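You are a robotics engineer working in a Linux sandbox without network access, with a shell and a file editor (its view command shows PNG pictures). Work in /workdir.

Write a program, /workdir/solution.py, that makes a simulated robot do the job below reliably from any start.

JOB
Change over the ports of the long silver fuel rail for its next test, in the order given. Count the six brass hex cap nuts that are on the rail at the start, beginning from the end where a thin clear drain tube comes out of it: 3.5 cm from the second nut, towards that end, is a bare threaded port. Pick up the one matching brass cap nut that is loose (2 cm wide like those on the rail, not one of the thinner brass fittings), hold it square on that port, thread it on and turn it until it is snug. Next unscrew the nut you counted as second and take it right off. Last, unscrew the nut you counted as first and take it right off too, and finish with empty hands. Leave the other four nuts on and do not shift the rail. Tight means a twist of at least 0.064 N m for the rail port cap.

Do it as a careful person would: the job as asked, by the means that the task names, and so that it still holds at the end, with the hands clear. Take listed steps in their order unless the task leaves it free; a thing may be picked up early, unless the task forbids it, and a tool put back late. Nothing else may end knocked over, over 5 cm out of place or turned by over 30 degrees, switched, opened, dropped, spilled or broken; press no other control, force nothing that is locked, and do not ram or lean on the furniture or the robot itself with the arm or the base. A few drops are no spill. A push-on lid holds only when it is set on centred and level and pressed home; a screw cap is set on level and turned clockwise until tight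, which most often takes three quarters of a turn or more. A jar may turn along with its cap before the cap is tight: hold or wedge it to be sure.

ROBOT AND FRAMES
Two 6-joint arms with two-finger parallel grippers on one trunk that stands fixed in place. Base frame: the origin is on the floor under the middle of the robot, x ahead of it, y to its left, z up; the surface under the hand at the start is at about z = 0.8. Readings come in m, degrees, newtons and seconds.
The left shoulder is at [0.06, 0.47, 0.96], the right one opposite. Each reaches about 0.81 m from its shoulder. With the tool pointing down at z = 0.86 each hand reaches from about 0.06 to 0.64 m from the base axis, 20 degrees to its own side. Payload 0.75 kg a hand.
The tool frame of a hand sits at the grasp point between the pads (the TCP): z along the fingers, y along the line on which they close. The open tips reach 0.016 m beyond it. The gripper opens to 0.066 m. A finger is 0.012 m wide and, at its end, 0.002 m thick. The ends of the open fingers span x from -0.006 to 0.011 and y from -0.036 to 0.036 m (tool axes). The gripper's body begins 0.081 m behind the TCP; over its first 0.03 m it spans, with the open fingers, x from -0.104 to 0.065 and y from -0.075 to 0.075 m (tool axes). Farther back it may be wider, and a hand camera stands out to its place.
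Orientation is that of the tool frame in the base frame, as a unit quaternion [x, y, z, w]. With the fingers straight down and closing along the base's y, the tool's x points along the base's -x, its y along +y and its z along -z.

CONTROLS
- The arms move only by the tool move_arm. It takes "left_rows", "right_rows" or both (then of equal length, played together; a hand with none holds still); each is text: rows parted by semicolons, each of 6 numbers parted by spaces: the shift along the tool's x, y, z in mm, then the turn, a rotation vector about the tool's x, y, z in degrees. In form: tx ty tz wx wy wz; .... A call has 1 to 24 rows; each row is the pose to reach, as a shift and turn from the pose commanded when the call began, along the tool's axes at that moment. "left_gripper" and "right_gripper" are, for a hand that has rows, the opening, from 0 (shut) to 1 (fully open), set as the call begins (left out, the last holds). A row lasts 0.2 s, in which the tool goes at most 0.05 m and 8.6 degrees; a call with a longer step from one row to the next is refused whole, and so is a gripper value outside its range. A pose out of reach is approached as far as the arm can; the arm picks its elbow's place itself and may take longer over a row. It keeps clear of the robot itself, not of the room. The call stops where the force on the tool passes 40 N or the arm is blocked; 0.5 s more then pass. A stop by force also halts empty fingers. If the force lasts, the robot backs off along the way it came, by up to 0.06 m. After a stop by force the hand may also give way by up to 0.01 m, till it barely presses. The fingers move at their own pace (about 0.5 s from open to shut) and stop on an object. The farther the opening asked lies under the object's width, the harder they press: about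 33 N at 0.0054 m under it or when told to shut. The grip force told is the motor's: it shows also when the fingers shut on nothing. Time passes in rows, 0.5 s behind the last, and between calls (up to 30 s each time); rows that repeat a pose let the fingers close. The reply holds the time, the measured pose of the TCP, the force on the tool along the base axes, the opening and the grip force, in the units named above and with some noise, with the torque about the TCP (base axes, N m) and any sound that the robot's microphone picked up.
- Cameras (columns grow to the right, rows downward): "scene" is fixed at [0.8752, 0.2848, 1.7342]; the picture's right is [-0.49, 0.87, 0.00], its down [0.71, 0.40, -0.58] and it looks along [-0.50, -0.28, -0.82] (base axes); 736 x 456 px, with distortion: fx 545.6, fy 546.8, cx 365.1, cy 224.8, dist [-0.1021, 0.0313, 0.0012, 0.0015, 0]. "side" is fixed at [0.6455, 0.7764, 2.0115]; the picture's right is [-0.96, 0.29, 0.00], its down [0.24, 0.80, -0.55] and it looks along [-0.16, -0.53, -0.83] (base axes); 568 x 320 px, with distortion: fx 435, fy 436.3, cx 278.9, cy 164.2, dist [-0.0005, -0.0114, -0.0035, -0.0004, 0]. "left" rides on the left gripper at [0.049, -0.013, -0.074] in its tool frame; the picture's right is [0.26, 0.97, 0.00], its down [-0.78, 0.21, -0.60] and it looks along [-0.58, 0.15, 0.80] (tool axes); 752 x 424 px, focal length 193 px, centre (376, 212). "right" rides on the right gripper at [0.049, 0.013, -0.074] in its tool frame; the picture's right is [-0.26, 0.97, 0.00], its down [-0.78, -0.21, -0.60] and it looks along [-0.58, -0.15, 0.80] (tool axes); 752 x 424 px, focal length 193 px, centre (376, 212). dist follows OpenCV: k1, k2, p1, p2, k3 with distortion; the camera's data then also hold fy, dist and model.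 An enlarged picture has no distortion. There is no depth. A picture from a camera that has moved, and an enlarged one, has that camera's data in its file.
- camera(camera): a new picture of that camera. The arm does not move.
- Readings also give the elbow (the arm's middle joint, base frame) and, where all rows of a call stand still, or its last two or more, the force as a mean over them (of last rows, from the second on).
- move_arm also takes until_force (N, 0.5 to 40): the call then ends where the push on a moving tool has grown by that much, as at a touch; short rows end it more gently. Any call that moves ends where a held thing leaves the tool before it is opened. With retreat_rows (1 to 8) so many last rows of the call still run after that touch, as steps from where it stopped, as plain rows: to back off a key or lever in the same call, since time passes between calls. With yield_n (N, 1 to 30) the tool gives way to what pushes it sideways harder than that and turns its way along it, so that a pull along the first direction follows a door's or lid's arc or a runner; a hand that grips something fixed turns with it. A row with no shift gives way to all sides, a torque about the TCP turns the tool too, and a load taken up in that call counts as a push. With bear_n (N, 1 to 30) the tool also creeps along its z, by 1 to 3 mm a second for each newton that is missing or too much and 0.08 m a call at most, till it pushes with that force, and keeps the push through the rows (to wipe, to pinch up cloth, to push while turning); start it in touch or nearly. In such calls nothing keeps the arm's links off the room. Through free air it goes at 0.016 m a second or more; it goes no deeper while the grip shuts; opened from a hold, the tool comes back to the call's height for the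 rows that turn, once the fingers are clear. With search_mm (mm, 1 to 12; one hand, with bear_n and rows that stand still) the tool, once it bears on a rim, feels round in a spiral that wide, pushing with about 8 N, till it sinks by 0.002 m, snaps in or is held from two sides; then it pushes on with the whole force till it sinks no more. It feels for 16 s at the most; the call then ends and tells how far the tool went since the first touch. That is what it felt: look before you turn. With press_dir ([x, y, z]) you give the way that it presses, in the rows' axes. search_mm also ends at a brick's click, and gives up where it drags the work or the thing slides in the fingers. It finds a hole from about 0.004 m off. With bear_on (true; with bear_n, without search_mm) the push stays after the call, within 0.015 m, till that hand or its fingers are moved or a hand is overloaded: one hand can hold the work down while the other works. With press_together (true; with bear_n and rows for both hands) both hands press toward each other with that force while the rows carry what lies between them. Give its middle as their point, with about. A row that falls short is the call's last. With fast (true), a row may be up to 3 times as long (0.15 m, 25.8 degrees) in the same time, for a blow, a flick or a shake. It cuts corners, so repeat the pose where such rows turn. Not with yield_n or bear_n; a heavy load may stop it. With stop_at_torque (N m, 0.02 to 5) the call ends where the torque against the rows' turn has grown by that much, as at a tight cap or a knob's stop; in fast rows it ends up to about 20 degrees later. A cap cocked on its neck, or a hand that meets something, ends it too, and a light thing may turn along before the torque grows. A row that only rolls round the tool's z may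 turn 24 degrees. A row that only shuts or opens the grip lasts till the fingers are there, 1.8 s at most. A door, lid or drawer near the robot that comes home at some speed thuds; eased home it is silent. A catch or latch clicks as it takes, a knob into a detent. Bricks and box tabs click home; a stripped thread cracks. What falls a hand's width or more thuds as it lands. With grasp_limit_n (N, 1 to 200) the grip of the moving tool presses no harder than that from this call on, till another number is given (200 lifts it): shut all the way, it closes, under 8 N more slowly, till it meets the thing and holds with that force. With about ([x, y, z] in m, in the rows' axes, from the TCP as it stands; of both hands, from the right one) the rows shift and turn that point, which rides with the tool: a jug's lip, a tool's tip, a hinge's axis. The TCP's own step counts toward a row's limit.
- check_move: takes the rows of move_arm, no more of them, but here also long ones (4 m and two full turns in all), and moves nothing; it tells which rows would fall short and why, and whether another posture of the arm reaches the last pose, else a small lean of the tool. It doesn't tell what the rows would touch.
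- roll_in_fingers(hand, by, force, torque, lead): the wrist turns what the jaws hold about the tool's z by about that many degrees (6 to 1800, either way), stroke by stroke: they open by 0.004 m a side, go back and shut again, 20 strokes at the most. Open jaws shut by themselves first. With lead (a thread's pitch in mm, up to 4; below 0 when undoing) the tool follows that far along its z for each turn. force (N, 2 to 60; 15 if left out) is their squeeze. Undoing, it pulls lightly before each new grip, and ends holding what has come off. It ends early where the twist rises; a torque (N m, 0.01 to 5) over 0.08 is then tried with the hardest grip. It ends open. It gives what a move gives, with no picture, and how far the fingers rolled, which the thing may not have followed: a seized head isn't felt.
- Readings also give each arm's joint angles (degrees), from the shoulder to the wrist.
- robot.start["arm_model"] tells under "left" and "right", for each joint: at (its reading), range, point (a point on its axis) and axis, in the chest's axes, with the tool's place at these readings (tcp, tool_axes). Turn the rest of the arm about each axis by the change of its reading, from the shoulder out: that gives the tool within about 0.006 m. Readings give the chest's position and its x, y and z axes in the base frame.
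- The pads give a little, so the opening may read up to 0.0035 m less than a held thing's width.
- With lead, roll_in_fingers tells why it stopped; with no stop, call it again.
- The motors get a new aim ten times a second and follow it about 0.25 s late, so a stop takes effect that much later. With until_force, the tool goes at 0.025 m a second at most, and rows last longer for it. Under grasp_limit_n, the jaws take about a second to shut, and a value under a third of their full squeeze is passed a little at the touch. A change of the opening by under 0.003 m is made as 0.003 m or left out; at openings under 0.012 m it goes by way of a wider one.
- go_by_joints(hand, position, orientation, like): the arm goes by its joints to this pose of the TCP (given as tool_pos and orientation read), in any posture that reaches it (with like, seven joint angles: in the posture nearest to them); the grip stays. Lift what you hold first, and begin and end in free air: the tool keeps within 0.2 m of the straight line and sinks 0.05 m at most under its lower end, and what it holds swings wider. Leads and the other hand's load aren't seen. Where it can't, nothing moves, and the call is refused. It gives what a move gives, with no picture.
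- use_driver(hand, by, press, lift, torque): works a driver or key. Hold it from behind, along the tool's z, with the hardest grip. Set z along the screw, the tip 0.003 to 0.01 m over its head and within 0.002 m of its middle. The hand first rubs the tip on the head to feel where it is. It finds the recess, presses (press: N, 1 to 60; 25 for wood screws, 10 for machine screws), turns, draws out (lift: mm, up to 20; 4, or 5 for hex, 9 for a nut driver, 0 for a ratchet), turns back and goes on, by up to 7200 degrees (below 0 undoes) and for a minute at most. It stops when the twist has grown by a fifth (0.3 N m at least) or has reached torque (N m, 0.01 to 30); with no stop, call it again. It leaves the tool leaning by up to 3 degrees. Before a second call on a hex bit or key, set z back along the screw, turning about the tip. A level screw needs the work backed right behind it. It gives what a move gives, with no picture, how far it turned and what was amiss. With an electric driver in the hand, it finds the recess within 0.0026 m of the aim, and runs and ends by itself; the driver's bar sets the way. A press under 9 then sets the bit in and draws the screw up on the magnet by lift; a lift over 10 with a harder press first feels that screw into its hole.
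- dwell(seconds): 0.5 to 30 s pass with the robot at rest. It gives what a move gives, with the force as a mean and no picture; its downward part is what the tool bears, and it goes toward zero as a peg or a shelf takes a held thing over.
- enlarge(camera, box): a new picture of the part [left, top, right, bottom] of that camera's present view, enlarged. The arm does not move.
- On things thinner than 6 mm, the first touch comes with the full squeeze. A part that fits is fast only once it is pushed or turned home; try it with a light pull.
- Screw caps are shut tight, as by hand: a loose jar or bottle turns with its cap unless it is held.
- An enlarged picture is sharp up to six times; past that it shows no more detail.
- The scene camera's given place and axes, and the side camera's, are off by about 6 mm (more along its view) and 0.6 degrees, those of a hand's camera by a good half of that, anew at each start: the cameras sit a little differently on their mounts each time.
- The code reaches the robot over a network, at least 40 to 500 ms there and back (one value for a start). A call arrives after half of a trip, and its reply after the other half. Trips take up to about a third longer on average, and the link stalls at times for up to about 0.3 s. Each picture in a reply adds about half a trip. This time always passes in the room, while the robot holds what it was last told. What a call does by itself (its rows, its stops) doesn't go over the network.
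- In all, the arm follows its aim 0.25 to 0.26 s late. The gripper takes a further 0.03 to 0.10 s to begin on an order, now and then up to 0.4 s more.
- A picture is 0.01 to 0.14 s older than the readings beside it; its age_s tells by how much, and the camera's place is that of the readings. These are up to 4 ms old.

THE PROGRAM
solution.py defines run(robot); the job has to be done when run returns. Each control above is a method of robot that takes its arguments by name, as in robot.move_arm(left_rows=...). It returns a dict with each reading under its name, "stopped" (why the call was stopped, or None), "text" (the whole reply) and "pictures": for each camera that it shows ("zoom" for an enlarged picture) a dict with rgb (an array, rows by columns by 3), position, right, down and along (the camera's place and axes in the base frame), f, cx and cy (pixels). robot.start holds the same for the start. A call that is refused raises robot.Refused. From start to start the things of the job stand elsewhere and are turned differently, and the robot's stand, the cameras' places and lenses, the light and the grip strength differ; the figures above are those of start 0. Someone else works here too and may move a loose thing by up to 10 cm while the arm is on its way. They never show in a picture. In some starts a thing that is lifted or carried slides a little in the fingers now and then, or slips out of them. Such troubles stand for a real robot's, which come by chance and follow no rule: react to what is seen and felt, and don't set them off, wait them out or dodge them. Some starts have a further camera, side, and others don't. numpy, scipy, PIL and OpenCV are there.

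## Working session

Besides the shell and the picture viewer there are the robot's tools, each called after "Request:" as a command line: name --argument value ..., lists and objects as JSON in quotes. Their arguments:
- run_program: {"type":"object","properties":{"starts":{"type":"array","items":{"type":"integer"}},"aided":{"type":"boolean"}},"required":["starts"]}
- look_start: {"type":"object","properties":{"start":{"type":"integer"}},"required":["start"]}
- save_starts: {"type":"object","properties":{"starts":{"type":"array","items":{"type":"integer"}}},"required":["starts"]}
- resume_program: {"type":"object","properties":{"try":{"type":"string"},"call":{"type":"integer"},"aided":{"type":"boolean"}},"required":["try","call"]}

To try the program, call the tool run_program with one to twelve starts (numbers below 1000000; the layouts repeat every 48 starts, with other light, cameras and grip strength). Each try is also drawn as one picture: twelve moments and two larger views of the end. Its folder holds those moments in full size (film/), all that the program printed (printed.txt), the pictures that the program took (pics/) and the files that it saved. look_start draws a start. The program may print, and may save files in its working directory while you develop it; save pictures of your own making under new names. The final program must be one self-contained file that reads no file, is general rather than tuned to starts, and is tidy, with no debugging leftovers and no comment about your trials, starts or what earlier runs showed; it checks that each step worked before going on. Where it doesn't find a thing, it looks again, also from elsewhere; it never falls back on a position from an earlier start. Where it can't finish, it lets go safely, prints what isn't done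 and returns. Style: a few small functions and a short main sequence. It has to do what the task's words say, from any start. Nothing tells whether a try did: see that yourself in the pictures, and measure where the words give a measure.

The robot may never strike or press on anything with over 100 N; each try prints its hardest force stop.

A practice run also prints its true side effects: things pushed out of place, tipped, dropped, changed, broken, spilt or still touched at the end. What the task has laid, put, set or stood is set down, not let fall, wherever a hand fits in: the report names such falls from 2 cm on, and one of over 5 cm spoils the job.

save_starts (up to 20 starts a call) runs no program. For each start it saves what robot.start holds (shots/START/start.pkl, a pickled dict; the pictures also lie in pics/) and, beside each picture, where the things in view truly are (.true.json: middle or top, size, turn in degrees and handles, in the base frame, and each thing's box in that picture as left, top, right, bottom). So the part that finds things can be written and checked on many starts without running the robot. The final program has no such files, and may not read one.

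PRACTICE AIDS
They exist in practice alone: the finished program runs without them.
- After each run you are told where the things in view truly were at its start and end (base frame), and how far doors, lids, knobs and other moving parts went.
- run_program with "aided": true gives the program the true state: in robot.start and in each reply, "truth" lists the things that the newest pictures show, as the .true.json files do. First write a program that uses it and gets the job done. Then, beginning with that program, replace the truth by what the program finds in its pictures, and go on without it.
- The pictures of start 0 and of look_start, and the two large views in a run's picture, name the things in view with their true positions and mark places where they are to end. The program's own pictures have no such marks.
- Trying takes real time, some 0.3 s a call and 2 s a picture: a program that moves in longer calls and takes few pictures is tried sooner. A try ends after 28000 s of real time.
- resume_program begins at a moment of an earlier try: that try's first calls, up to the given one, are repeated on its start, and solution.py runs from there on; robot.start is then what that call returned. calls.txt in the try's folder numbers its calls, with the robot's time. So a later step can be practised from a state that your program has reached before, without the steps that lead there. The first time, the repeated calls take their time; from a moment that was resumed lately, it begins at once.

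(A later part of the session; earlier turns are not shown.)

```bash
cd /workdir; cat > dev/span.sh <<'E'
awk -v a=$2 -v b=$3 '$1+0>0{n=$1+0} n>=a && n<=b {print}' runs/$1/log.txt | cut -c1-${4:-200}
E
sh dev/span.sh 024_start76 407 421; grep -n -i "stop\|force" runs/024_start76/log.txt | cut -c1-400
```

```text
 407 r t421 [564.5 -36.7 997.8] az 74 strain [-1.   0.1  0.6] F [-0.2, 0.1, -7.9] Tz -0.11 w 16.3 22.3  ['stops so far: 1, the hardest at 40 N']
 408 r t423 [396.5  86.1 984.4] az 24 strain [ 167.  -122.7   14. ] F [-8.8, -24.2, -3.2] Tz 0.17 w 16.3 22.1  ['stops so far: 1, the hardest at 40 N']
 409 r t426 [401.  100.7 852.6] az 23 strain [1.1 0.7 0.4] F [-8.8, -21.3, 4.3] Tz -0.29 w 16.3 21.7  ['stops so far: 1, the hardest at 40 N']
 410   fit Nut 0.71 [406.5 103.1 829.4] tilt [-0.4 -0.1] yaw -8.0 d [-0.2 -0.  -0.2] tool [13.6  0.1 19.7] ax [-48.6  -0.2]
>> lower []
 411 r t428 [403.5 102.  834.6] az 24 strain [0.2 0.2 1. ] F [-9.2, -21.2, 5.0] Tz -0.24 w 16.3 22.3  ['stops so far: 1, the hardest at 40 N']
 412 r t429 [404.5 102.2 831.6] az 24 strain [-1.  -0.2 -0. ] F [-4.6, -12.7, 2.9] Tz 0.15 w 16.1 22.0  ['stops so far: 1, the hardest at 40 N']
 413 r t430 [404.3 101.8 829.4] az 23 strain [-0.8  0.2 -0.8] F [-3.3, -6.4, 4.4] Tz -0.14 w 16.1 21.6  ['stops so far: 1, the hardest at 40 N']
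 414 r t431 [404.2 102.3 827.8] az 24 strain [-0.7 -0.3 -2.2] F [0.3, 2.5, 5.5] Tz -0.28 w 16.1 21.6  ['stops so far: 1, the hardest at 40 N']
 415 r t432 [404.6 102.6 827.6] az 24 strain [-1.1 -0.6 -5. ] F [-5.5, -8.6, 7.2] Tz -0.28 w 16.1 21.8  ['stops so far: 1, the hardest at 40 N']
 416 r t433 [405.1 102.8 827.2] az 24 strain [-1.6 -0.8 -7.6] F [-9.3, -18.0, 9.0] Tz -0.28 w 16.1 21.9  ['stops so far: 1, the hardest at 40 N']
 417 r t434 [407.  105.8 834.2] az 24 strain [-1.9 -3.  -9. ] F [-2.4, -8.4, -4.1] Tz 0.22 w 16.1 21.8  ['stops so far: 1, the hardest at 40 N']
 418 r t435 [407.3 106.2 835.2] az 23 strain [ -2.2  -3.4 -10. ] F [-0.8, -1.6, -4.5] Tz -0.02 w 25.3 0.0  ['stops so far: 1, the hardest at 40 N']
 419 r t437 [406.6 104.5 862.8] az 23 strain [-1.5 -1.7 -2.6] F [4.9, 11.1, -7.4] Tz 0.24 w 25.3 0.0  ['stops so far: 1, the hardest at 40 N']
 420   fit Nut 0.11 [408.8 109.9 823.2] tilt [ 7.4 -7.8] yaw 1.0 d [-3.8  1.4 12.1] tool [27.4  4.  29. ] ax [-51.9  -9.9]
take_off: the right hand lost sight of the nut
>> take_off [0.0]
>> stances [0.0]
<< STANCE [('left', 35, array([-95.,  31.])), ('left', 20, array([-77.,  13.]))]
 421 r t439 [403.7  95.  995.2] az 24 strain [-2.4 -1.6 -0.9] F [-0.6, -0.8, -8.1] Tz 0.12 w 25.3 0.0  ['stops so far: 1, the hardest at 40 N']
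324: 234 l t214 [567.6   0.2 890.6] az -55 strain [ 3.1  4.  -9.1] F [12.4, -7.3, 5.0] Tz -0.22 w 16.3 22.1 stopped in row 8 (left hand): the force on the tool passed its limit at 40 N (the readings are from after the stop); the commanded pose is now the measured one ['stops so far: 1, the hardest at 40 N', 'stopped in row 8 (left hand): the force on the tool passed its limit at 40 N (the readings
327: 236 l t216 [570.5   3.9 885.6] az -73 strain [ 1.1  1.6 -3.8] F [-21.2, 11.6, 1.3] Tz 0.33 w 16.3 22.2  ['stops so far: 1, the hardest at 40 N']
328: 237 l t217 [570.1   3.9 886.6] az -74 strain [ 0.4  0.  -1. ] F [-12.1, 5.8, -14.4] Tz 0.4 w 16.3 21.6  ['stops so far: 1, the hardest at 40 N']
332: 239 l t218 [570.7   2.4 897.2] az -74 strain [ -0.2   1.5 -11.6] F [-2.9, 2.3, -7.5] Tz 0.27 w 25.3 0.0  ['stops so far: 1, the hardest at 40 N']
333: 240 l t221 [559.9 -13.7 896.9] az -13 strain [  0.3   1.6 -11.2] F [-14.9, 21.9, 2.8] Tz -0.2 w 25.3 0.0  ['stops so far: 1, the hardest at 40 N']
336: 242 l t222 [560.5 -13.5 897.5] az -13 strain [-0.6 -0.2 -0.6] F [-13.6, 22.7, 1.8] Tz -0.33 w 16.1 22.0  ['stops so far: 1, the hardest at 40 N']
337: 243 l t225 [571.4   3.  886.5] az -74 strain [-0.6  0.6 -3.9] F [-22.8, 14.7, 3.7] Tz 0.19 w 16.1 22.1  ['stops so far: 1, the hardest at 40 N']
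338: 244 l t226 [571.4   2.9 886.7] az -74 strain [-0.   0.1 -0.2] F [-26.1, 15.7, 1.0] Tz 0.31 w 16.1 22.3  ['stops so far: 1, the hardest at 40 N']
342: 246 l t227 [572.3   2.2 890.6] az -74 strain [-0.9  0.8 -4.1] F [-20.9, 13.3, 0.3] Tz 0.21 w 25.1 0.1  ['stops so far: 1, the hardest at 40 N']
343: 247 l t229 [559.5 -13.  893.1] az -12 strain [-0.4 -0.1 -0.3] F [-15.0, 20.9, 2.1] Tz -0.17 w 25.1 0.0  ['stops so far: 1, the hardest at 40 N']
346: 249 l t231 [561.  -12.3 893.9] az -12 strain [-1.  -1.6  2.9] F [-16.2, 21.8, 0.2] Tz -0.32 w 25.1 0.0  ['stops so far: 1, the hardest at 40 N']
348: 251 l t232 [561.3 -13.7 897.4] az -12 strain [-0.3  1.4 -3.5] F [-8.4, 10.0, 2.2] Tz 0.06 w 16.3 21.7  ['stops so far: 1, the hardest at 40 N']
349: 252 l t235 [571.1   3.1 886.2] az -73 strain [-1.9  1.5 -3.7] F [-16.6, 7.7, 0.0] Tz 0.32 w 16.3 22.5  ['stops so far: 1, the hardest at 40 N']
350: 253 l t236 [571.6   2.8 886.1] az -73 strain [-0.5  0.3  0.1] F [-23.7, 15.5, -0.9] Tz 0.26 w 16.1 22.1  ['stops so far: 1, the hardest at 40 N']
354: 255 l t237 [571.1   2.3 886.4] az -73 strain [-0.   0.8 -0.2] F [-3.5, 1.8, 2.3] Tz -0.04 w 25.3 0.1  ['stops so far: 1, the hardest at 40 N']
355: 256 l t240 [559.1 -13.2 897.8] az -14 strain [ 1.3  1.3 -3.3] F [-15.2, 21.5, 2.5] Tz -0.17 w 25.3 0.1  ['stops so far: 1, the hardest at 40 N']
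358: 258 l t241 [559.5 -13.6 898. ] az -13 strain [-0.4  0.4 -0.2] F [-2.9, 2.9, 3.3] Tz 0.12 w 16.1 21.9  ['stops so far: 1, the hardest at 40 N']
359: 259 l t243 [566.   -1.3 894. ] az -50 strain [-0.5 -1.  -3.4] F [-25.3, 20.2, 5.5] Tz 0.06 w 16.1 22.0  ['stops so far: 1, the hardest at 40 N']
360: 260 l t244 [565.8  -1.1 894.1] az -50 strain [ 0.2 -0.2 -0.1] F [-4.3, 2.6, -9.3] Tz 0.09 w 16.1 21.8  ['stops so far: 1, the hardest at 40 N']
363: 262 l t246 [570.5   4.1 887.2] az -71 strain [ 0.2  1.3 -2.7] F [-24.6, 14.4, 3.8] Tz 0.24 w 16.1 21.9  ['stops so far: 1, the hardest at 40 N']
367: 264 l t248 [572.4   6.3 884.6] az -71 strain [-1.7 -0.9 -0.1] F [-22.9, 13.9, 1.3] Tz 0.1 w 25.1 0.0  ['stops so far: 1, the hardest at 40 N']
368: 265 l t250 [558.2 -14.6 896.9] az -13 strain [ 0.4 -0.4 -0.3] F [-15.5, 22.4, 2.6] Tz -0.19 w 25.1 0.0  ['stops so far: 1, the hardest at 40 N']
371: 267 l t252 [559.5 -13.5 897.7] az -13 strain [-1.3 -1.1 -0.8] F [-16.0, 21.5, 3.5] Tz -0.31 w 16.1 22.3  ['stops so far: 1, the hardest at 40 N']
372: 268 l t253 [561.4  -9.8 896.1] az -34 strain [ 1.5  2.2 -3. ] F [2.1, -11.1, 0.5] Tz 0.35 w 16.1 21.6  ['stops so far: 1, the hardest at 40 N']
373: 269 l t254 [561.2  -9.9 896.1] az -34 strain [ 0.2  0.1 -0. ] F [-3.6, 2.3, -5.4] Tz -0.15 w 16.1 22.3  ['stops so far: 1, the hardest at 40 N']
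376: 271 l t256 [567.7  -0.3 891.3] az -55 strain [-3.5 -2.2 -2.6] F [-26.1, 20.9, 6.5] Tz 0.15 w 16.1 21.9  ['stops so far: 1, the hardest at 40 N']
377: 272 l t257 [567.9   0.  891.2] az -55 strain [-0.2 -0.3  0.1] F [-28.4, 20.0, 4.4] Tz 0.13 w 16.1 22.0  ['stops so far: 1, the hardest at 40 N']
380: 274 l t259 [571.4   3.1 885.4] az -73 strain [ 0.4  1.9 -2.9] F [-28.4, 19.1, 6.4] Tz 0.14 w 16.1 22.0  ['stops so far: 1, the hardest at 40 N']
381: 275 l t260 [571.5   2.9 885.5] az -73 strain [-0.1  0.2 -0.1] F [-26.1, 18.8, 2.2] Tz 0.29 w 16.1 21.8  ['stops so far: 1, the hardest at 40 N']
385: 277 l t261 [572.1   2.4 886.8] az -74 strain [-0.7  0.7 -1.4] F [-22.2, 16.4, 3.5] Tz -0.07 w 25.1 0.1  ['stops so far: 1, the hardest at 40 N']
386: 278 l t264 [560.1 -14.1 895.1] az -11 strain [-0.8  1.  -0.4] F [-15.8, 21.9, 2.2] Tz -0.23 w 25.1 0.0  ['stops so far: 1, the hardest at 40 N']
389: 280 l t265 [560.6 -14.  895.8] az -11 strain [-0.5 -0.1 -0.7] F [-16.6, 22.5, 1.9] Tz -0.16 w 16.3 22.0  ['stops so far: 1, the hardest at 40 N']
390: 281 l t267 [560.6 -10.5 894.3] az -32 strain [ 2.8  2.2 -3. ] F [3.9, -12.2, -0.3] Tz 0.38 w 16.3 21.9  ['stops so far: 1, the hardest at 40 N']
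391: 282 l t268 [560.3 -10.5 894.3] az -32 strain [ 0.3  0.  -0. ] F [8.4, -12.2, -3.5] Tz 0.15 w 16.3 22.7  ['stops so far: 1, the hardest at 40 N']
394: 284 l t270 [566.9  -0.1 890.2] az -53 strain [-3.5 -2.7 -2.8] F [-24.1, 16.4, 5.2] Tz 0.23 w 16.3 22.2  ['stops so far: 1, the hardest at 40 N']
395: 285 l t271 [567.    0.3 890.1] az -53 strain [-0.1 -0.4  0.1] F [-20.1, 12.2, -0.6] Tz 0.25 w 16.3 22.2  ['stops so far: 1, the hardest at 40 N']
398: 287 l t272 [571.2   3.  884. ] az -73 strain [ 0.5  3.2 -3.2] F [-23.1, 12.1, 2.9] Tz 0.4 w 18.1 21.8  ['stops so far: 1, the hardest at 40 N']
399: 288 l t273 [571.6   2.7 884. ] az -73 strain [-0.4  0.3 -0. ] F [-25.8, 17.6, 1.5] Tz 0.45 w 18.2 22.5  ['stops so far: 1, the hardest at 40 N']
402: 290 l t275 [572.3   2.7 884.2] az -73 strain [-1.1  0.3 -0.2] F [-3.0, 5.1, 4.0] Tz -0.3 w 25.3 0.0  ['stops so far: 1, the hardest at 40 N']
403: 291 l t276 [570.1   4.  916.5] az -73 strain [ 1.1 -1.   2.5] F [-1.7, 1.7, -9.2] Tz 0.26 w 25.3 0.0  ['stops so far: 1, the hardest at 40 N']
409: 292 l t278 [548.4  17.2 994.2] az -73 strain [1.6 0.5 0.4] F [23.9, -17.9, 0.6] Tz 0.3 w 25.3 0.1  ['stops so far: 1, the hardest at 40 N']
410: 293 l t280 [ 354.4  468.7 1042.9] az -0 strain [ 195.6 -451.   -48.3] F [15.6, -0.6, 3.5] Tz -0.05 w 25.3 0.1  ['stops so far: 1, the hardest at 40 N']
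411: 294 r t281 [ 349.  -469.8 1046.1] az 0 strain [ 2.7  1.2 -3. ] F [-2.1, -0.8, -0.5] Tz 0.04 w 25.3 0.1  ['stops so far: 1, the hardest at 40 N']
412: 295 r t283 [522.1 -87.4 989.5] az 40 strain [-170.4 -381.2   53.6] F [-13.3, -12.3, -2.8] Tz -0.01 w 25.3 0.1  ['stops so far: 1, the hardest at 40 N']
419: 299 r t286 [572.4 -34.3 920.2] az 40 strain [ 0.5  0.9 -0.6] F [-13.7, -13.3, 0.9] Tz -0.1 w 25.3 0.0  ['stops so far: 1, the hardest at 40 N']
421: 301 r t288 [570.3 -25.4 908.2] az 8 strain [ 1.1 -0.5  1. ] F [-14.8, -19.9, 1.0] Tz 0.09 w 25.3 0.1  ['stops so far: 1, the hardest at 40 N']
423: 303 r t291 [578.5 -34.4 920.2] az 40 strain [-0.6  1.8 -1.1] F [17.6, 16.8, -3.8] Tz -0.01 w 25.3 0.1  ['stops so far: 1, the hardest at 40 N']
425: 305 r t293 [575.9 -32.1 907.8] az 73 strain [0.1 1.1 0.2] F [-21.8, -12.9, -0.3] Tz -0.17 w 25.3 0.0  ['stops so far: 1, the hardest at 40 N']
429: 308 r t295 [573.5 -32.4 907.2] az 74 strain [-1.1  1.3 -0.4] F [25.7, 15.3, -2.8] Tz 0.2 w 25.3 0.2  ['stops so far: 1, the hardest at 40 N']
431: 310 r t297 [571.9 -31.4 883.8] az 74 strain [-0.7  0.7 -1.5] F [4.7, 0.8, 4.9] Tz 0.21 w 25.3 0.0  ['stops so far: 1, the hardest at 40 N']
433: 311 r t298 [571.7 -31.4 883.4] az 73 strain [-0.5  0.7 -1.1] F [4.0, 2.2, 5.5] Tz 0.26 w 25.3 0.1  ['stops so far: 1, the hardest at 40 N']
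434: 312 r t300 [572.7 -29.4 887.5] az 28 strain [ 0.4  0.4 -0.1] F [-7.1, -9.2, 3.7] Tz -0.15 w 25.3 0.1  ['stops so far: 1, the hardest at 40 N']
437: 314 r t302 [573.9 -30.  887.5] az 27 strain [-1.2  0.6  0. ] F [-8.9, -10.6, 4.9] Tz 0.12 w 16.3 21.5  ['stops so far: 1, the hardest at 40 N']
438: 315 r t304 [571.7 -31.8 881.8] az 74 strain [ 1.   0.7 -0.3] F [-24.2, -13.9, 2.5] Tz -0.1 w 16.3 22.0  ['stops so far: 1, the hardest at 40 N']
442: 317 r t305 [573.3 -32.1 881.1] az 74 strain [-0.6  1.   0.4] F [-15.6, -8.5, 2.5] Tz -0.06 w 25.3 0.0  ['stops so far: 1, the hardest at 40 N']
443: 318 r t308 [573.5 -28.2 893.6] az 12 strain [0.4 0.4 0.1] F [-13.5, -17.6, 3.1] Tz 0.11 w 25.3 0.1  ['stops so far: 1, the hardest at 40 N']
446: 320 r t309 [574.3 -28.5 894.8] az 12 strain [-0.8  0.3 -1.2] F [-14.2, -18.1, 1.1] Tz 0.25 w 16.1 22.0  ['stops so far: 1, the hardest at 40 N']
447: 321 r t312 [572.  -31.5 884.4] az 74 strain [0.1 0.5 0.1] F [-25.0, -16.3, 4.0] Tz -0.14 w 16.1 22.1  ['stops so far: 1, the hardest at 40 N']
451: 323 r t313 [573.1 -31.7 884. ] az 74 strain [-1.   0.7  0.5] F [-13.5, -9.4, 2.3] Tz 0.21 w 25.1 0.1  ['stops so far: 1, the hardest at 40 N']
452: 324 r t316 [573.4 -27.5 893.5] az 13 strain [-0.1 -0.1 -0.2] F [-13.3, -16.8, 1.7] Tz 0.11 w 25.1 0.0  ['stops so far: 1, the hardest at 40 N']
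455: 326 r t317 [574.5 -28.5 893.8] az 12 strain [-1.1  1.  -0.3] F [-8.7, -10.9, 2.9] Tz 0.03 w 16.1 22.4  ['stops so far: 1, the hardest at 40 N']
456: 327 r t320 [571.9 -31.7 883.9] az 74 strain [ 1.2  1.1 -0.2] F [-24.9, -15.2, 3.1] Tz -0.14 w 16.1 21.9  ['stops so far: 1, the hardest at 40 N']
460: 329 r t321 [573.1 -31.2 882.9] az 74 strain [0.  0.6 0.8] F [-19.9, -11.9, 1.5] Tz 0.19 w 25.3 0.0  ['stops so far: 1, the hardest at 40 N']
461: 330 r t324 [575.7 -27.1 895.9] az 13 strain [-1.  -0.5 -1.4] F [-12.5, -15.0, 3.0] Tz 0.18 w 25.3 0.1  ['stops so far: 1, the hardest at 40 N']
464: 332 r t325 [575.8 -28.1 894.4] az 13 strain [-2.1 -1.2 -2.5] F [15.7, 20.7, -3.9] Tz -0.23 w 25.3 0.0  ['stops so far: 1, the hardest at 40 N']
466: 334 r t327 [575.7 -28.4 894.5] az 13 strain [ 0.1  0.3 -0.1] F [17.7, 21.9, 0.4] Tz -0.23 w 16.3 21.8  ['stops so far: 1, the hardest at 40 N']
467: 335 r t329 [571.8 -30.2 885. ] az 74 strain [ 1.4 -0.6 -0.4] F [-18.3, -8.1, 2.8] Tz -0.21 w 16.3 22.1  ['stops so far: 1, the hardest at 40 N']
471: 337 r t331 [572.6 -31.7 882.6] az 74 strain [0.6 0.9 2. ] F [-15.2, -8.3, 2.4] Tz -0.16 w 25.3 0.0  ['stops so far: 1, the hardest at 40 N']
472: 338 r t334 [572.7 -28.8 892.2] az 12 strain [2.5 1.2 3.6] F [-12.7, -17.7, 1.8] Tz 0.19 w 25.3 0.1  ['stops so far: 1, the hardest at 40 N']
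475: 340 r t335 [574.2 -28.3 894.9] az 12 strain [2.5 1.1 2.7] F [1.6, 1.2, 2.8] Tz -0.25 w 25.3 0.0  ['stops so far: 1, the hardest at 40 N']
477: 342 r t336 [574.4 -28.2 895. ] az 12 strain [-0.2 -0.1 -0.1] F [2.4, 3.4, 2.2] Tz -0.33 w 16.1 22.0  ['stops so far: 1, the hardest at 40 N']
478: 343 r t339 [571.5 -31.  885.1] az 74 strain [ 0.2 -0.5 -0.2] F [-23.2, -13.8, 2.3] Tz -0.15 w 16.1 22.2  ['stops so far: 1, the hardest at 40 N']
482: 345 r t340 [572.7 -31.6 884.5] az 74 strain [-1.   0.1  0.4] F [-8.1, -2.9, 3.1] Tz 0.25 w 25.1 0.1  ['stops so far: 1, the hardest at 40 N']
483: 346 r t343 [573.2 -28.6 893.9] az 13 strain [-0.   0.2  0.6] F [-13.8, -17.1, 2.5] Tz 0.11 w 25.1 0.1  ['stops so far: 1, the hardest at 40 N']
486: 348 r t344 [573.8 -28.5 894.6] az 12 strain [-0.6 -0.1 -0.7] F [-14.1, -17.6, 2.4] Tz 0.2 w 16.1 22.5  ['stops so far: 1, the hardest at 40 N']
487: 349 r t347 [571.9 -32.4 884.5] az 74 strain [-0.   0.2  0. ] F [-27.0, -15.8, 2.7] Tz -0.19 w 16.1 21.9  ['stops so far: 1, the hardest at 40 N']
491: 351 r t350 [571.7 -32.4 884.4] az 74 strain [0.2 0.2 0.1] F [11.9, 7.2, 1.7] Tz 0.21 w 25.3 0.1  ['stops so far: 1, the hardest at 40 N']
492: 352 r t352 [574.7 -27.4 894.8] az 12 strain [ 0.1 -0.8 -0.3] F [-14.4, -17.9, 2.3] Tz 0.16 w 25.3 0.1  ['stops so far: 1, the hardest at 40 N']
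495: 354 r t353 [575.6 -28.4 895.5] az 12 strain [-0.9  1.  -0.7] F [-13.9, -17.2, 1.8] Tz 0.18 w 16.3 22.4  ['stops so far: 1, the hardest at 40 N']
496: 355 r t356 [572.6 -30.6 885.5] az 74 strain [ 0.9  1.1 -0.2] F [-25.9, -15.3, 2.6] Tz -0.09 w 16.1 21.8  ['stops so far: 1, the hardest at 40 N']
500: 357 r t358 [572.2 -31.1 885. ] az 74 strain [1.3 1.6 0.3] F [-6.8, -3.4, -1.8] Tz -0.2 w 25.3 0.2  ['stops so far: 1, the hardest at 40 N']
501: 358 r t361 [575.2 -26.6 895.2] az 13 strain [ 0.7 -0.  -0.2] F [-14.3, -17.1, 2.5] Tz 0.12 w 25.3 0.1  ['stops so far: 1, the hardest at 40 N']
504: 360 r t362 [576.1 -27.7 896.2] az 12 strain [-1.4 -0.6 -2.1] F [2.4, 3.4, -5.9] Tz 0.22 w 25.3 0.0  ['stops so far: 1, the hardest at 40 N']
506: 362 r t364 [576.2 -28.2 896.5] az 12 strain [-0.1  0.5 -0.3] F [6.5, 6.7, -0.7] Tz 0.14 w 16.1 22.0  ['stops so far: 1, the hardest at 40 N']
< truncated lines 105-127 >
....4  ['stops so far: 1, the hardest at 40 N']
559: 399 r t413 [572.5 -31.  888.9] az 74 strain [-1.1  0.9  2.8] F [18.7, 13.1, -6.4] Tz -0.17 w 16.3 22.2  ['stops so far: 1, the hardest at 40 N']
561: 401 r t415 [571.2 -29.3 895. ] az 74 strain [ 0.2 -0.4 -0.1] F [3.7, 1.8, -7.7] Tz -0.15 w 16.3 21.5  ['stops so far: 1, the hardest at 40 N']
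563: 403 r t417 [572.9 -30.8 900.4] az 74 strain [-0.4 -0.1  0.6] F [-1.9, -0.5, -7.2] Tz -0.17 w 16.3 22.5  ['stops so far: 1, the hardest at 40 N']
565: 405 r t419 [572.9 -31.1 924.3] az 74 strain [-0.4  0.2  1.7] F [-1.9, 1.3, -9.0] Tz -0.15 w 16.3 21.8  ['stops so far: 1, the hardest at 40 N']
568: 407 r t421 [564.5 -36.7 997.8] az 74 strain [-1.   0.1  0.6] F [-0.2, 0.1, -7.9] Tz -0.11 w 16.3 22.3  ['stops so far: 1, the hardest at 40 N']
569: 408 r t423 [396.5  86.1 984.4] az 24 strain [ 167.  -122.7   14. ] F [-8.8, -24.2, -3.2] Tz 0.17 w 16.3 22.1  ['stops so far: 1, the hardest at 40 N']
570: 409 r t426 [401.  100.7 852.6] az 23 strain [1.1 0.7 0.4] F [-8.8, -21.3, 4.3] Tz -0.29 w 16.3 21.7  ['stops so far: 1, the hardest at 40 N']
573: 411 r t428 [403.5 102.  834.6] az 24 strain [0.2 0.2 1. ] F [-9.2, -21.2, 5.0] Tz -0.24 w 16.3 22.3  ['stops so far: 1, the hardest at 40 N']
574: 412 r t429 [404.5 102.2 831.6] az 24 strain [-1.  -0.2 -0. ] F [-4.6, -12.7, 2.9] Tz 0.15 w 16.1 22.0  ['stops so far: 1, the hardest at 40 N']
575: 413 r t430 [404.3 101.8 829.4] az 23 strain [-0.8  0.2 -0.8] F [-3.3, -6.4, 4.4] Tz -0.14 w 16.1 21.6  ['stops so far: 1, the hardest at 40 N']
576: 414 r t431 [404.2 102.3 827.8] az 24 strain [-0.7 -0.3 -2.2] F [0.3, 2.5, 5.5] Tz -0.28 w 16.1 21.6  ['stops so far: 1, the hardest at 40 N']
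577: 415 r t432 [404.6 102.6 827.6] az 24 strain [-1.1 -0.6 -5. ] F [-5.5, -8.6, 7.2] Tz -0.28 w 16.1 21.8  ['stops so far: 1, the hardest at 40 N']
578: 416 r t433 [405.1 102.8 827.2] az 24 strain [-1.6 -0.8 -7.6] F [-9.3, -18.0, 9.0] Tz -0.28 w 16.1 21.9  ['stops so far: 1, the hardest at 40 N']
579: 417 r t434 [407.  105.8 834.2] az 24 strain [-1.9 -3.  -9. ] F [-2.4, -8.4, -4.1] Tz 0.22 w 16.1 21.8  ['stops so far: 1, the hardest at 40 N']
580: 418 r t435 [407.3 106.2 835.2] az 23 strain [ -2.2  -3.4 -10. ] F [-0.8, -1.6, -4.5] Tz -0.02 w 25.3 0.0  ['stops so far: 1, the hardest at 40 N']
581: 419 r t437 [406.6 104.5 862.8] az 23 strain [-1.5 -1.7 -2.6] F [4.9, 11.1, -7.4] Tz 0.24 w 25.3 0.0  ['stops so far: 1, the hardest at 40 N']
587: 421 r t439 [403.7  95.  995.2] az 24 strain [-2.4 -1.6 -0.9] F [-0.6, -0.8, -8.1] Tz 0.12 w 25.3 0.0  ['stops so far: 1, the hardest at 40 N']
588: 422 r t441 [ 353.5 -469.5 1043. ] az 0 strain [ 47.8 562.9 -48.7] F [12.9, 1.4, 4.3] Tz -0.03 w 25.3 0.0  ['stops so far: 1, the hardest at 40 N']
589: 423 l t442 [ 349.7  470.6 1045.5] az -0 strain [ 4.7 -1.9 -2.6] F [0.3, 0.8, -0.6] Tz -0.02 w 25.3 0.1  ['stops so far: 1, the hardest at 40 N']
590: 424 l t444 [526.5 185.9 991. ] az -31 strain [-172.1  282.8   51.9] F [-14.7, 9.0, -1.6] Tz 0.03 w 25.3 0.0  ['stops so far: 1, the hardest at 40 N']
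596: 427 l t447 [574.1 144.5 928.5] az -32 strain [-0.3 -0.8 -0.6] F [-21.5, 15.6, -3.9] Tz -0.04 w 25.3 0.1  ['stops so far: 1, the hardest at 40 N']
598: 429 l t449 [577.3 144.9 915.3] az -68 strain [-0.9 -0.3 -0.4] F [-25.4, 13.6, -3.8] Tz 0.06 w 25.3 0.0  ['stops so far: 1, the hardest at 40 N']
600: 431 l t452 [574.8 145.5 910.7] az -33 strain [0.1 0.7 0.9] F [24.9, -16.1, 0.1] Tz 0.0 w 25.3 0.0  ['stops so far: 1, the hardest at 40 N']
602: 433 l t454 [575.7 142.8 917.1] az 4 strain [-0.1  0.3 -0.4] F [-22.0, 19.0, -3.4] Tz -0.11 w 25.3 0.1  ['stops so far: 1, the hardest at 40 N']
606: 436 l t457 [575.6 141.4 917.5] az 4 strain [-0.1  0.1 -1. ] F [-23.0, 19.8, -3.1] Tz -0.16 w 25.3 0.1  ['stops so far: 1, the hardest at 40 N']
608: 438 l t458 [575.4 140.  892. ] az 4 strain [0.2 1.1 0.1] F [22.6, -18.1, 0.3] Tz 0.1 w 25.3 0.0  ['stops so far: 1, the hardest at 40 N']
610: 439 l t459 [575.1 139.9 891.7] az 4 strain [0.5 1.2 0.4] F [22.5, -17.4, 0.0] Tz 0.13 w 25.3 0.1  ['stops so far: 1, the hardest at 40 N']
611: 440 l t462 [577.5 148.2 890.4] az -59 strain [-0.6 -0.5 -1.1] F [-23.7, 13.9, -2.6] Tz 0.07 w 25.3 0.1  ['stops so far: 1, the hardest at 40 N']
614: 442 l t463 [576.6 145.3 889.8] az -60 strain [-1.   0.8 -2.2] F [4.8, -2.1, 6.5] Tz -0.06 w 25.3 0.1  ['stops so far: 1, the hardest at 40 N']
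616: 444 l t465 [576.6 145.8 888.1] az -60 strain [ 0.  -0.5  1.7] F [12.3, -5.3, 10.8] Tz -0.09 w 16.3 21.8  ['stops so far: 1, the hardest at 40 N']
617: 445 l t468 [575.6 140.5 892.8] az 4 strain [ 0.2 -0.1 -0.6] F [-19.2, 17.3, -2.2] Tz -0.11 w 16.3 22.2  ['stops so far: 1, the hardest at 40 N']
621: 447 l t469 [575.1 139.8 892.2] az 4 strain [0.7 0.6 0. ] F [-16.4, 12.9, -1.3] Tz -0.05 w 25.3 0.0  ['stops so far: 1, the hardest at 40 N']
622: 448 l t472 [576.5 147.5 889.2] az -55 strain [ 0.6 -1.1  0.3] F [-24.4, 12.4, -2.1] Tz 0.05 w 25.3 0.0  ['stops so far: 1, the hardest at 40 N']
625: 450 l t473 [575.8 146.6 889.1] az -56 strain [0.7 0.9 0.1] F [-13.9, 8.1, 1.9] Tz 0.04 w 16.1 22.3  ['stops so far: 1, the hardest at 40 N']
626: 451 l t476 [574.8 140.7 893.5] az 3 strain [ 1.4  0.3 -0.7] F [-25.3, 20.0, 0.1] Tz -0.11 w 16.1 21.8  ['stops so far: 1, the hardest at 40 N']
630: 453 l t478 [575.  140.9 891.8] az 3 strain [1.2 0.1 1. ] F [-15.5, 13.2, 0.2] Tz 0.07 w 25.3 0.1  ['stops so far: 1, the hardest at 40 N']
631: 454 l t480 [578.5 147.2 889.6] az -55 strain [-1.2 -0.7  0.6] F [-23.4, 13.1, -2.6] Tz 0.03 w 25.3 0.1  ['stops so far: 1, the hardest at 40 N']
634: 456 l t482 [575.1 145.4 887.4] az -56 strain [-0.1 -0.1  2.9] F [26.2, -14.7, -1.0] Tz -0.08 w 25.3 0.1  ['stops so far: 1, the hardest at 40 N']
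636: 458 l t483 [575.5 145.8 888.2] az -55 strain [-0.4 -0.4 -0.8] F [15.2, -8.3, -0.6] Tz 0.03 w 16.1 22.2  ['stops so far: 1, the hardest at 40 N']
637: 459 l t486 [574.9 140.6 892.2] az 3 strain [-0.3 -0.1 -0.4] F [-21.3, 18.2, 0.5] Tz -0.14 w 16.1 22.3  ['stops so far: 1, the hardest at 40 N']
641: 461 l t488 [574.  138.2 893.4] az 4 strain [ 0.6  2.3 -1.6] F [-13.3, 11.3, 0.1] Tz 0.03 w 25.3 0.0  ['stops so far: 1, the hardest at 40 N']
642: 462 l t490 [577.2 147.5 889.5] az -55 strain [-0.5  0.6 -1.9] F [-21.0, 12.5, 0.2] Tz 0.03 w 25.3 0.1  ['stops so far: 1, the hardest at 40 N']
645: 464 l t491 [574.2 145.  888.9] az -56 strain [ 1.4  1.9 -0.8] F [7.4, -3.5, -0.5] Tz 0.0 w 25.3 0.1  ['stops so far: 1, the hardest at 40 N']
647: 466 l t493 [577.6 145.7 892.1] az -56 strain [ 0.1  1.9 -2.8] F [-24.0, 13.6, -2.8] Tz 0.05 w 25.3 0.0  ['stops so far: 1, the hardest at 40 N']
649: 468 l t494 [576.6 145.1 891.8] az -56 strain [1.  0.6 0.3] F [-13.4, 6.9, 1.3] Tz 0.03 w 16.3 21.8  ['stops so far: 1, the hardest at 40 N']
650: 469 l t497 [576.2 140.7 896.3] az 3 strain [ 1.2 -0.5 -0.8] F [-24.4, 18.9, -0.3] Tz -0.15 w 16.3 22.4  ['stops so far: 1, the hardest at 40 N']
654: 471 l t498 [577.4 140.7 895.1] az 4 strain [ 0.  -0.5  0.4] F [-7.9, 7.1, 2.0] Tz 0.05 w 25.3 0.1  ['stops so far: 1, the hardest at 40 N']
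655: 472 l t501 [577.  145.9 889.3] az -55 strain [-0.7 -0.6  1.2] F [-23.5, 13.9, -1.3] Tz 0.01 w 25.3 0.1  ['stops so far: 1, the hardest at 40 N']
658: 474 l t503 [576.6 145.6 889.2] az -56 strain [0.4 0.3 0.1] F [-13.3, 7.3, 1.5] Tz 0.01 w 16.3 22.0  ['stops so far: 1, the hardest at 40 N']
659: 475 l t505 [575.6 140.8 893.7] az 4 strain [ 0.6  0.3 -0.8] F [-20.2, 16.4, -2.4] Tz -0.13 w 16.3 22.0  ['stops so far: 1, the hardest at 40 N']
663: 477 l t507 [574.9 140.9 892.5] az 4 strain [1.3 0.2 0.4] F [-21.4, 17.5, -2.7] Tz -0.14 w 25.3 0.0  ['stops so far: 1, the hardest at 40 N']
664: 478 l t509 [576.2 146.  890.1] az -55 strain [ 0.9 -0.   0.3] F [-18.0, 10.3, -0.8] Tz 0.02 w 25.3 0.0  ['stops so far: 1, the hardest at 40 N']
667: 480 l t511 [575.9 146.1 890.1] az -55 strain [ 0.3 -0.1  0. ] F [-13.7, 7.1, 1.7] Tz 0.08 w 16.1 21.6  ['stops so far: 1, the hardest at 40 N']
668: 481 l t513 [575.1 140.6 894.5] az 3 strain [ 0.2  0.  -0.8] F [-21.2, 17.1, -2.2] Tz -0.19 w 16.1 22.6  ['stops so far: 1, the hardest at 40 N']
672: 483 l t515 [575.2 140.3 894.4] az 4 strain [ 0.1  0.3 -0.7] F [-20.4, 17.0, -2.1] Tz -0.11 w 25.3 0.1  ['stops so far: 1, the hardest at 40 N']
673: 484 l t517 [576.6 148.  889.8] az -56 strain [-0.5 -1.6 -0. ] F [-22.9, 12.7, -2.4] Tz 0.04 w 25.3 0.0  ['stops so far: 1, the hardest at 40 N']
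676: 486 l t519 [576.  145.3 890.3] az -56 strain [-0.3 -0.8  0.1] F [-18.9, 11.9, -1.0] Tz 0.02 w 25.3 0.0  ['stops so far: 1, the hardest at 40 N']
678: 488 l t520 [576.4 145.3 890.4] az -56 strain [-0.4  0.  -0.1] F [-16.6, 10.2, -0.4] Tz 0.06 w 16.3 21.8  ['stops so far: 1, the hardest at 40 N']
679: 489 l t523 [576.1 140.9 894.4] az 3 strain [ 0.   0.3 -0.3] F [-20.2, 17.8, -2.5] Tz -0.11 w 16.3 21.9  ['stops so far: 1, the hardest at 40 N']
683: 491 l t524 [575.3 139.3 894.8] az 3 strain [ 0.8  1.9 -0.7] F [-16.4, 14.9, -0.4] Tz -0.07 w 25.3 0.1  ['stops so far: 1, the hardest at 40 N']
684: 492 l t526 [577.6 147.7 890.7] az -55 strain [-0.5  0.3 -0.7] F [-24.0, 13.1, -2.5] Tz 0.05 w 25.3 0.1  ['stops so far: 1, the hardest at 40 N']
687: 494 l t528 [576.1 145.1 891. ] az -56 strain [-0.4  1.1 -1. ] F [6.0, -2.4, 0.8] Tz -0.01 w 25.3 0.1  ['stops so far: 1, the hardest at 40 N']
689: 496 l t530 [576.4 145.3 891.1] az -56 strain [-0.3 -0.2 -0.1] F [1.3, -0.2, 0.1] Tz 0.01 w 16.3 21.5  ['stops so far: 1, the hardest at 40 N']
690: 497 l t532 [576.1 140.8 895.2] az 3 strain [-0.2  0.1 -0.4] F [-21.3, 18.0, 0.4] Tz -0.15 w 16.3 21.6  ['stops so far: 1, the hardest at 40 N']
694: 499 l t534 [576.3 140.9 895.2] az 4 strain [-0.4  0.  -0.4] F [-4.0, 2.5, 3.1] Tz 0.1 w 25.3 0.0  ['stops so far: 1, the hardest at 40 N']
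695: 500 l t536 [575.9 147.4 889.8] az -55 strain [-0.  -1.4  0.8] F [-23.7, 13.4, -1.9] Tz 0.03 w 25.3 0.1  ['stops so far: 1, the hardest at 40 N']
698: 502 l t538 [575.2 146.7 890.1] az -55 strain [ 0.7  0.7 -0.3] F [-13.8, 7.4, 0.7] Tz 0.06 w 16.1 22.0  ['stops so far: 1, the hardest at 40 N']
699: 503 l t541 [574.3 140.7 894.5] az 4 strain [ 1.3 -0.4 -0.7] F [-23.3, 18.8, -0.7] Tz -0.1 w 16.1 22.1  ['stops so far: 1, the hardest at 40 N']
703: 505 l t542 [575.1 139.3 894.2] az 4 strain [ 0.5  1.  -0.4] F [-21.2, 17.7, -1.6] Tz -0.13 w 25.3 0.0  ['stops so far: 1, the hardest at 40 N']
704: 506 l t545 [576.7 147.6 891. ] az -56 strain [ 0.2 -0.4 -0.6] F [-23.7, 13.5, -2.1] Tz 0.01 w 25.3 0.0  ['stops so far: 1, the hardest at 40 N']
707: 508 l t546 [576.7 145.6 891.4] az -56 strain [-0.4  0.1 -0.8] F [-18.0, 10.8, -1.0] Tz -0.01 w 25.3 0.0  ['stops so far: 1, the hardest at 40 N']
709: 510 l t548 [576.5 145.2 891.3] az -56 strain [0.2 0.4 0.1] F [-17.0, 10.7, 0.7] Tz 0.05 w 16.3 22.2  ['stops so far: 1, the hardest at 40 N']
710: 511 l t550 [575.9 140.7 895.6] az 4 strain [ 0.8  0.2 -0.6] F [-22.6, 18.8, -1.1] Tz -0.1 w 16.3 22.0  ['stops so far: 1, the hardest at 40 N']
714: 513 l t552 [575.3 139.6 895.5] az 4 strain [ 1.4  1.3 -0.5] F [-14.3, 11.8, 0.2] Tz 0.02 w 25.3 0.1  ['stops so far: 1, the hardest at 40 N']
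715: 514 l t554 [577.1 147.1 890.5] az -55 strain [0.4 0.  0.5] F [-23.8, 13.6, -2.1] Tz 0.04 w 25.3 0.1  ['stops so far: 1, the hardest at 40 N']
718: 516 l t556 [576.  146.2 890.5] az -55 strain [1.1 0.9 0. ] F [-13.6, 7.3, 1.8] Tz 0.01 w 16.1 22.2  ['stops so far: 1, the hardest at 40 N']
719: 517 l t558 [575.1 140.6 894.7] az 3 strain [ 1.8 -0.1 -0.5] F [-23.3, 19.6, -1.3] Tz -0.11 w 16.1 22.3  ['stops so far: 1, the hardest at 40 N']
723: 519 l t560 [575.8 139.5 894.7] az 3 strain [ 1.1  1.  -0.5] F [-21.3, 18.2, -2.4] Tz -0.12 w 25.3 0.1  ['stops so far: 1, the hardest at 40 N']
724: 520 l t562 [576.6 148.1 891.4] az -56 strain [ 0.8 -0.8 -0.2] F [-24.2, 12.8, -2.7] Tz 0.04 w 25.3 0.1  ['stops so far: 1, the hardest at 40 N']
727: 522 l t564 [576.7 145.2 891.6] az -56 strain [0.2 0.1 0.1] F [-23.6, 14.5, -2.5] Tz 0.0 w 25.3 0.1  ['stops so far: 1, the hardest at 40 N']
729: 524 l t565 [576.8 144.8 891.7] az -56 strain [-0.1  0.4 -0.1] F [-16.6, 10.6, -0.9] Tz 0.04 w 16.3 22.2  ['stops so far: 1, the hardest at 40 N']
730: 525 l t568 [576.6 141.  896.1] az 3 strain [ 0.8  0.2 -0.7] F [-21.4, 17.3, -1.4] Tz -0.13 w 16.3 22.3  ['stops so far: 1, the hardest at 40 N']
733: 527 l t570 [576.9 139.7 903.5] az 4 strain [ 0.5  1.5 -1.4] F [11.8, -8.0, -3.4] Tz 0.1 w 16.3 21.8  ['stops so far: 1, the hardest at 40 N']
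735: 529 l t572 [578.1 140.9 909.6] az 4 strain [-1.   1.7 -0.1] F [11.5, -9.0, -6.0] Tz -0.11 w 16.3 22.7  ['stops so far: 1, the hardest at 40 N']
737: 531 l t574 [575.6 142.6 931. ] az 4 strain [ 1.5 -0.   3.5] F [-0.5, 1.1, -9.5] Tz -0.1 w 16.3 21.5  ['stops so far: 1, the hardest at 40 N']
740: 533 l t576 [555.7 155.5 991. ] az 3 strain [-0.7  3.5  1.3] F [23.6, -18.6, 3.7] Tz -0.1 w 16.3 22.0  ['stops so far: 1, the hardest at 40 N']
741: 534 l t577 [470.6 246.1 981.7] az -28 strain [ 84.4 -87.1  10.6] F [16.9, -12.0, 1.7] Tz 0.01 w 16.3 21.7  ['stops so far: 1, the hardest at 40 N']
742: 535 l t580 [472.9 247.8 857.1] az -28 strain [-2.9 -0.1 -5. ] F [3.8, -2.5, 6.6] Tz 0.07 w 16.3 22.0  ['stops so far: 1, the hardest at 40 N']
745: 537 l t582 [469.4 246.9 833.3] az -28 strain [-2.2  0.8 -4.1] F [2.8, -0.6, 7.0] Tz 0.12 w 16.3 22.3  ['stops so far: 1, the hardest at 40 N']
746: 538 l t582 [469.1 246.6 829.8] az -28 strain [0.3 0.3 0.5] F [4.5, -2.2, 6.4] Tz 0.1 w 16.3 22.3  ['stops so far: 1, the hardest at 40 N']
747: 539 l t584 [469.2 246.7 827. ] az -28 strain [0.2 0.2 0.3] F [2.4, -0.8, 7.0] Tz 0.08 w 16.3 22.1  ['stops so far: 1, the hardest at 40 N']
748: 540 l t585 [468.8 246.5 824.4] az -28 strain [ 0.6  0.4 -0.1] F [2.6, -1.0, 8.5] Tz 0.09 w 16.3 21.6  ['stops so far: 1, the hardest at 40 N']
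749: 541 l t586 [469.1 246.3 824.2] az -28 strain [ 0.3  0.6 -2.9] F [-3.1, 2.3, 14.1] Tz 0.05 w 16.3 21.3  ['stops so far: 1, the hardest at 40 N']
750: 542 l t587 [469.7 246.  824. ] az -28 strain [-0.3  0.9 -5.7] F [-2.5, 1.3, 16.2] Tz 0.07 w 16.3 21.9  ['stops so far: 1, the hardest at 40 N']
751: 543 l t588 [470.6 245.8 823.7] az -28 strain [-1.2  1.1 -8.4] F [-3.6, 2.8, 21.2] Tz 0.05 w 16.3 22.1  ['stops so far: 1, the hardest at 40 N']
752: 544 l t589 [470.2 244.8 825. ] az -29 strain [ 0.4  1.  -3.3] F [-6.2, 4.1, -4.2] Tz -0.04 w 16.3 22.0  ['stops so far: 1, the hardest at 40 N']
753: 545 l t590 [470.5 244.9 825.2] az -29 strain [ 0.1  0.9 -3.5] F [2.3, -1.0, -2.2] Tz 0.1 w 25.3 0.0  ['stops so far: 1, the hardest at 40 N']
754: 546 l t591 [467.9 245.2 850. ] az -29 strain [2.7 0.6 6.7] F [-2.1, 0.7, -10.6] Tz -0.08 w 25.3 0.1  ['stops so far: 1, the hardest at 40 N']
757: 548 l t594 [ 467.9  244.7 1001.1] az -29 strain [2.7 1.1 5.6] F [0.0, -0.9, -9.4] Tz -0.03 w 25.3 0.0  ['stops so far: 1, the hardest at 40 N']
758: 549 l t595 [ 354.3  469.  1042.3] az -0 strain [ 116.3 -223.2  -35.6] F [14.9, -0.9, 3.4] Tz -0.04 w 25.3 0.1  ['stops so far: 1, the hardest at 40 N']
```

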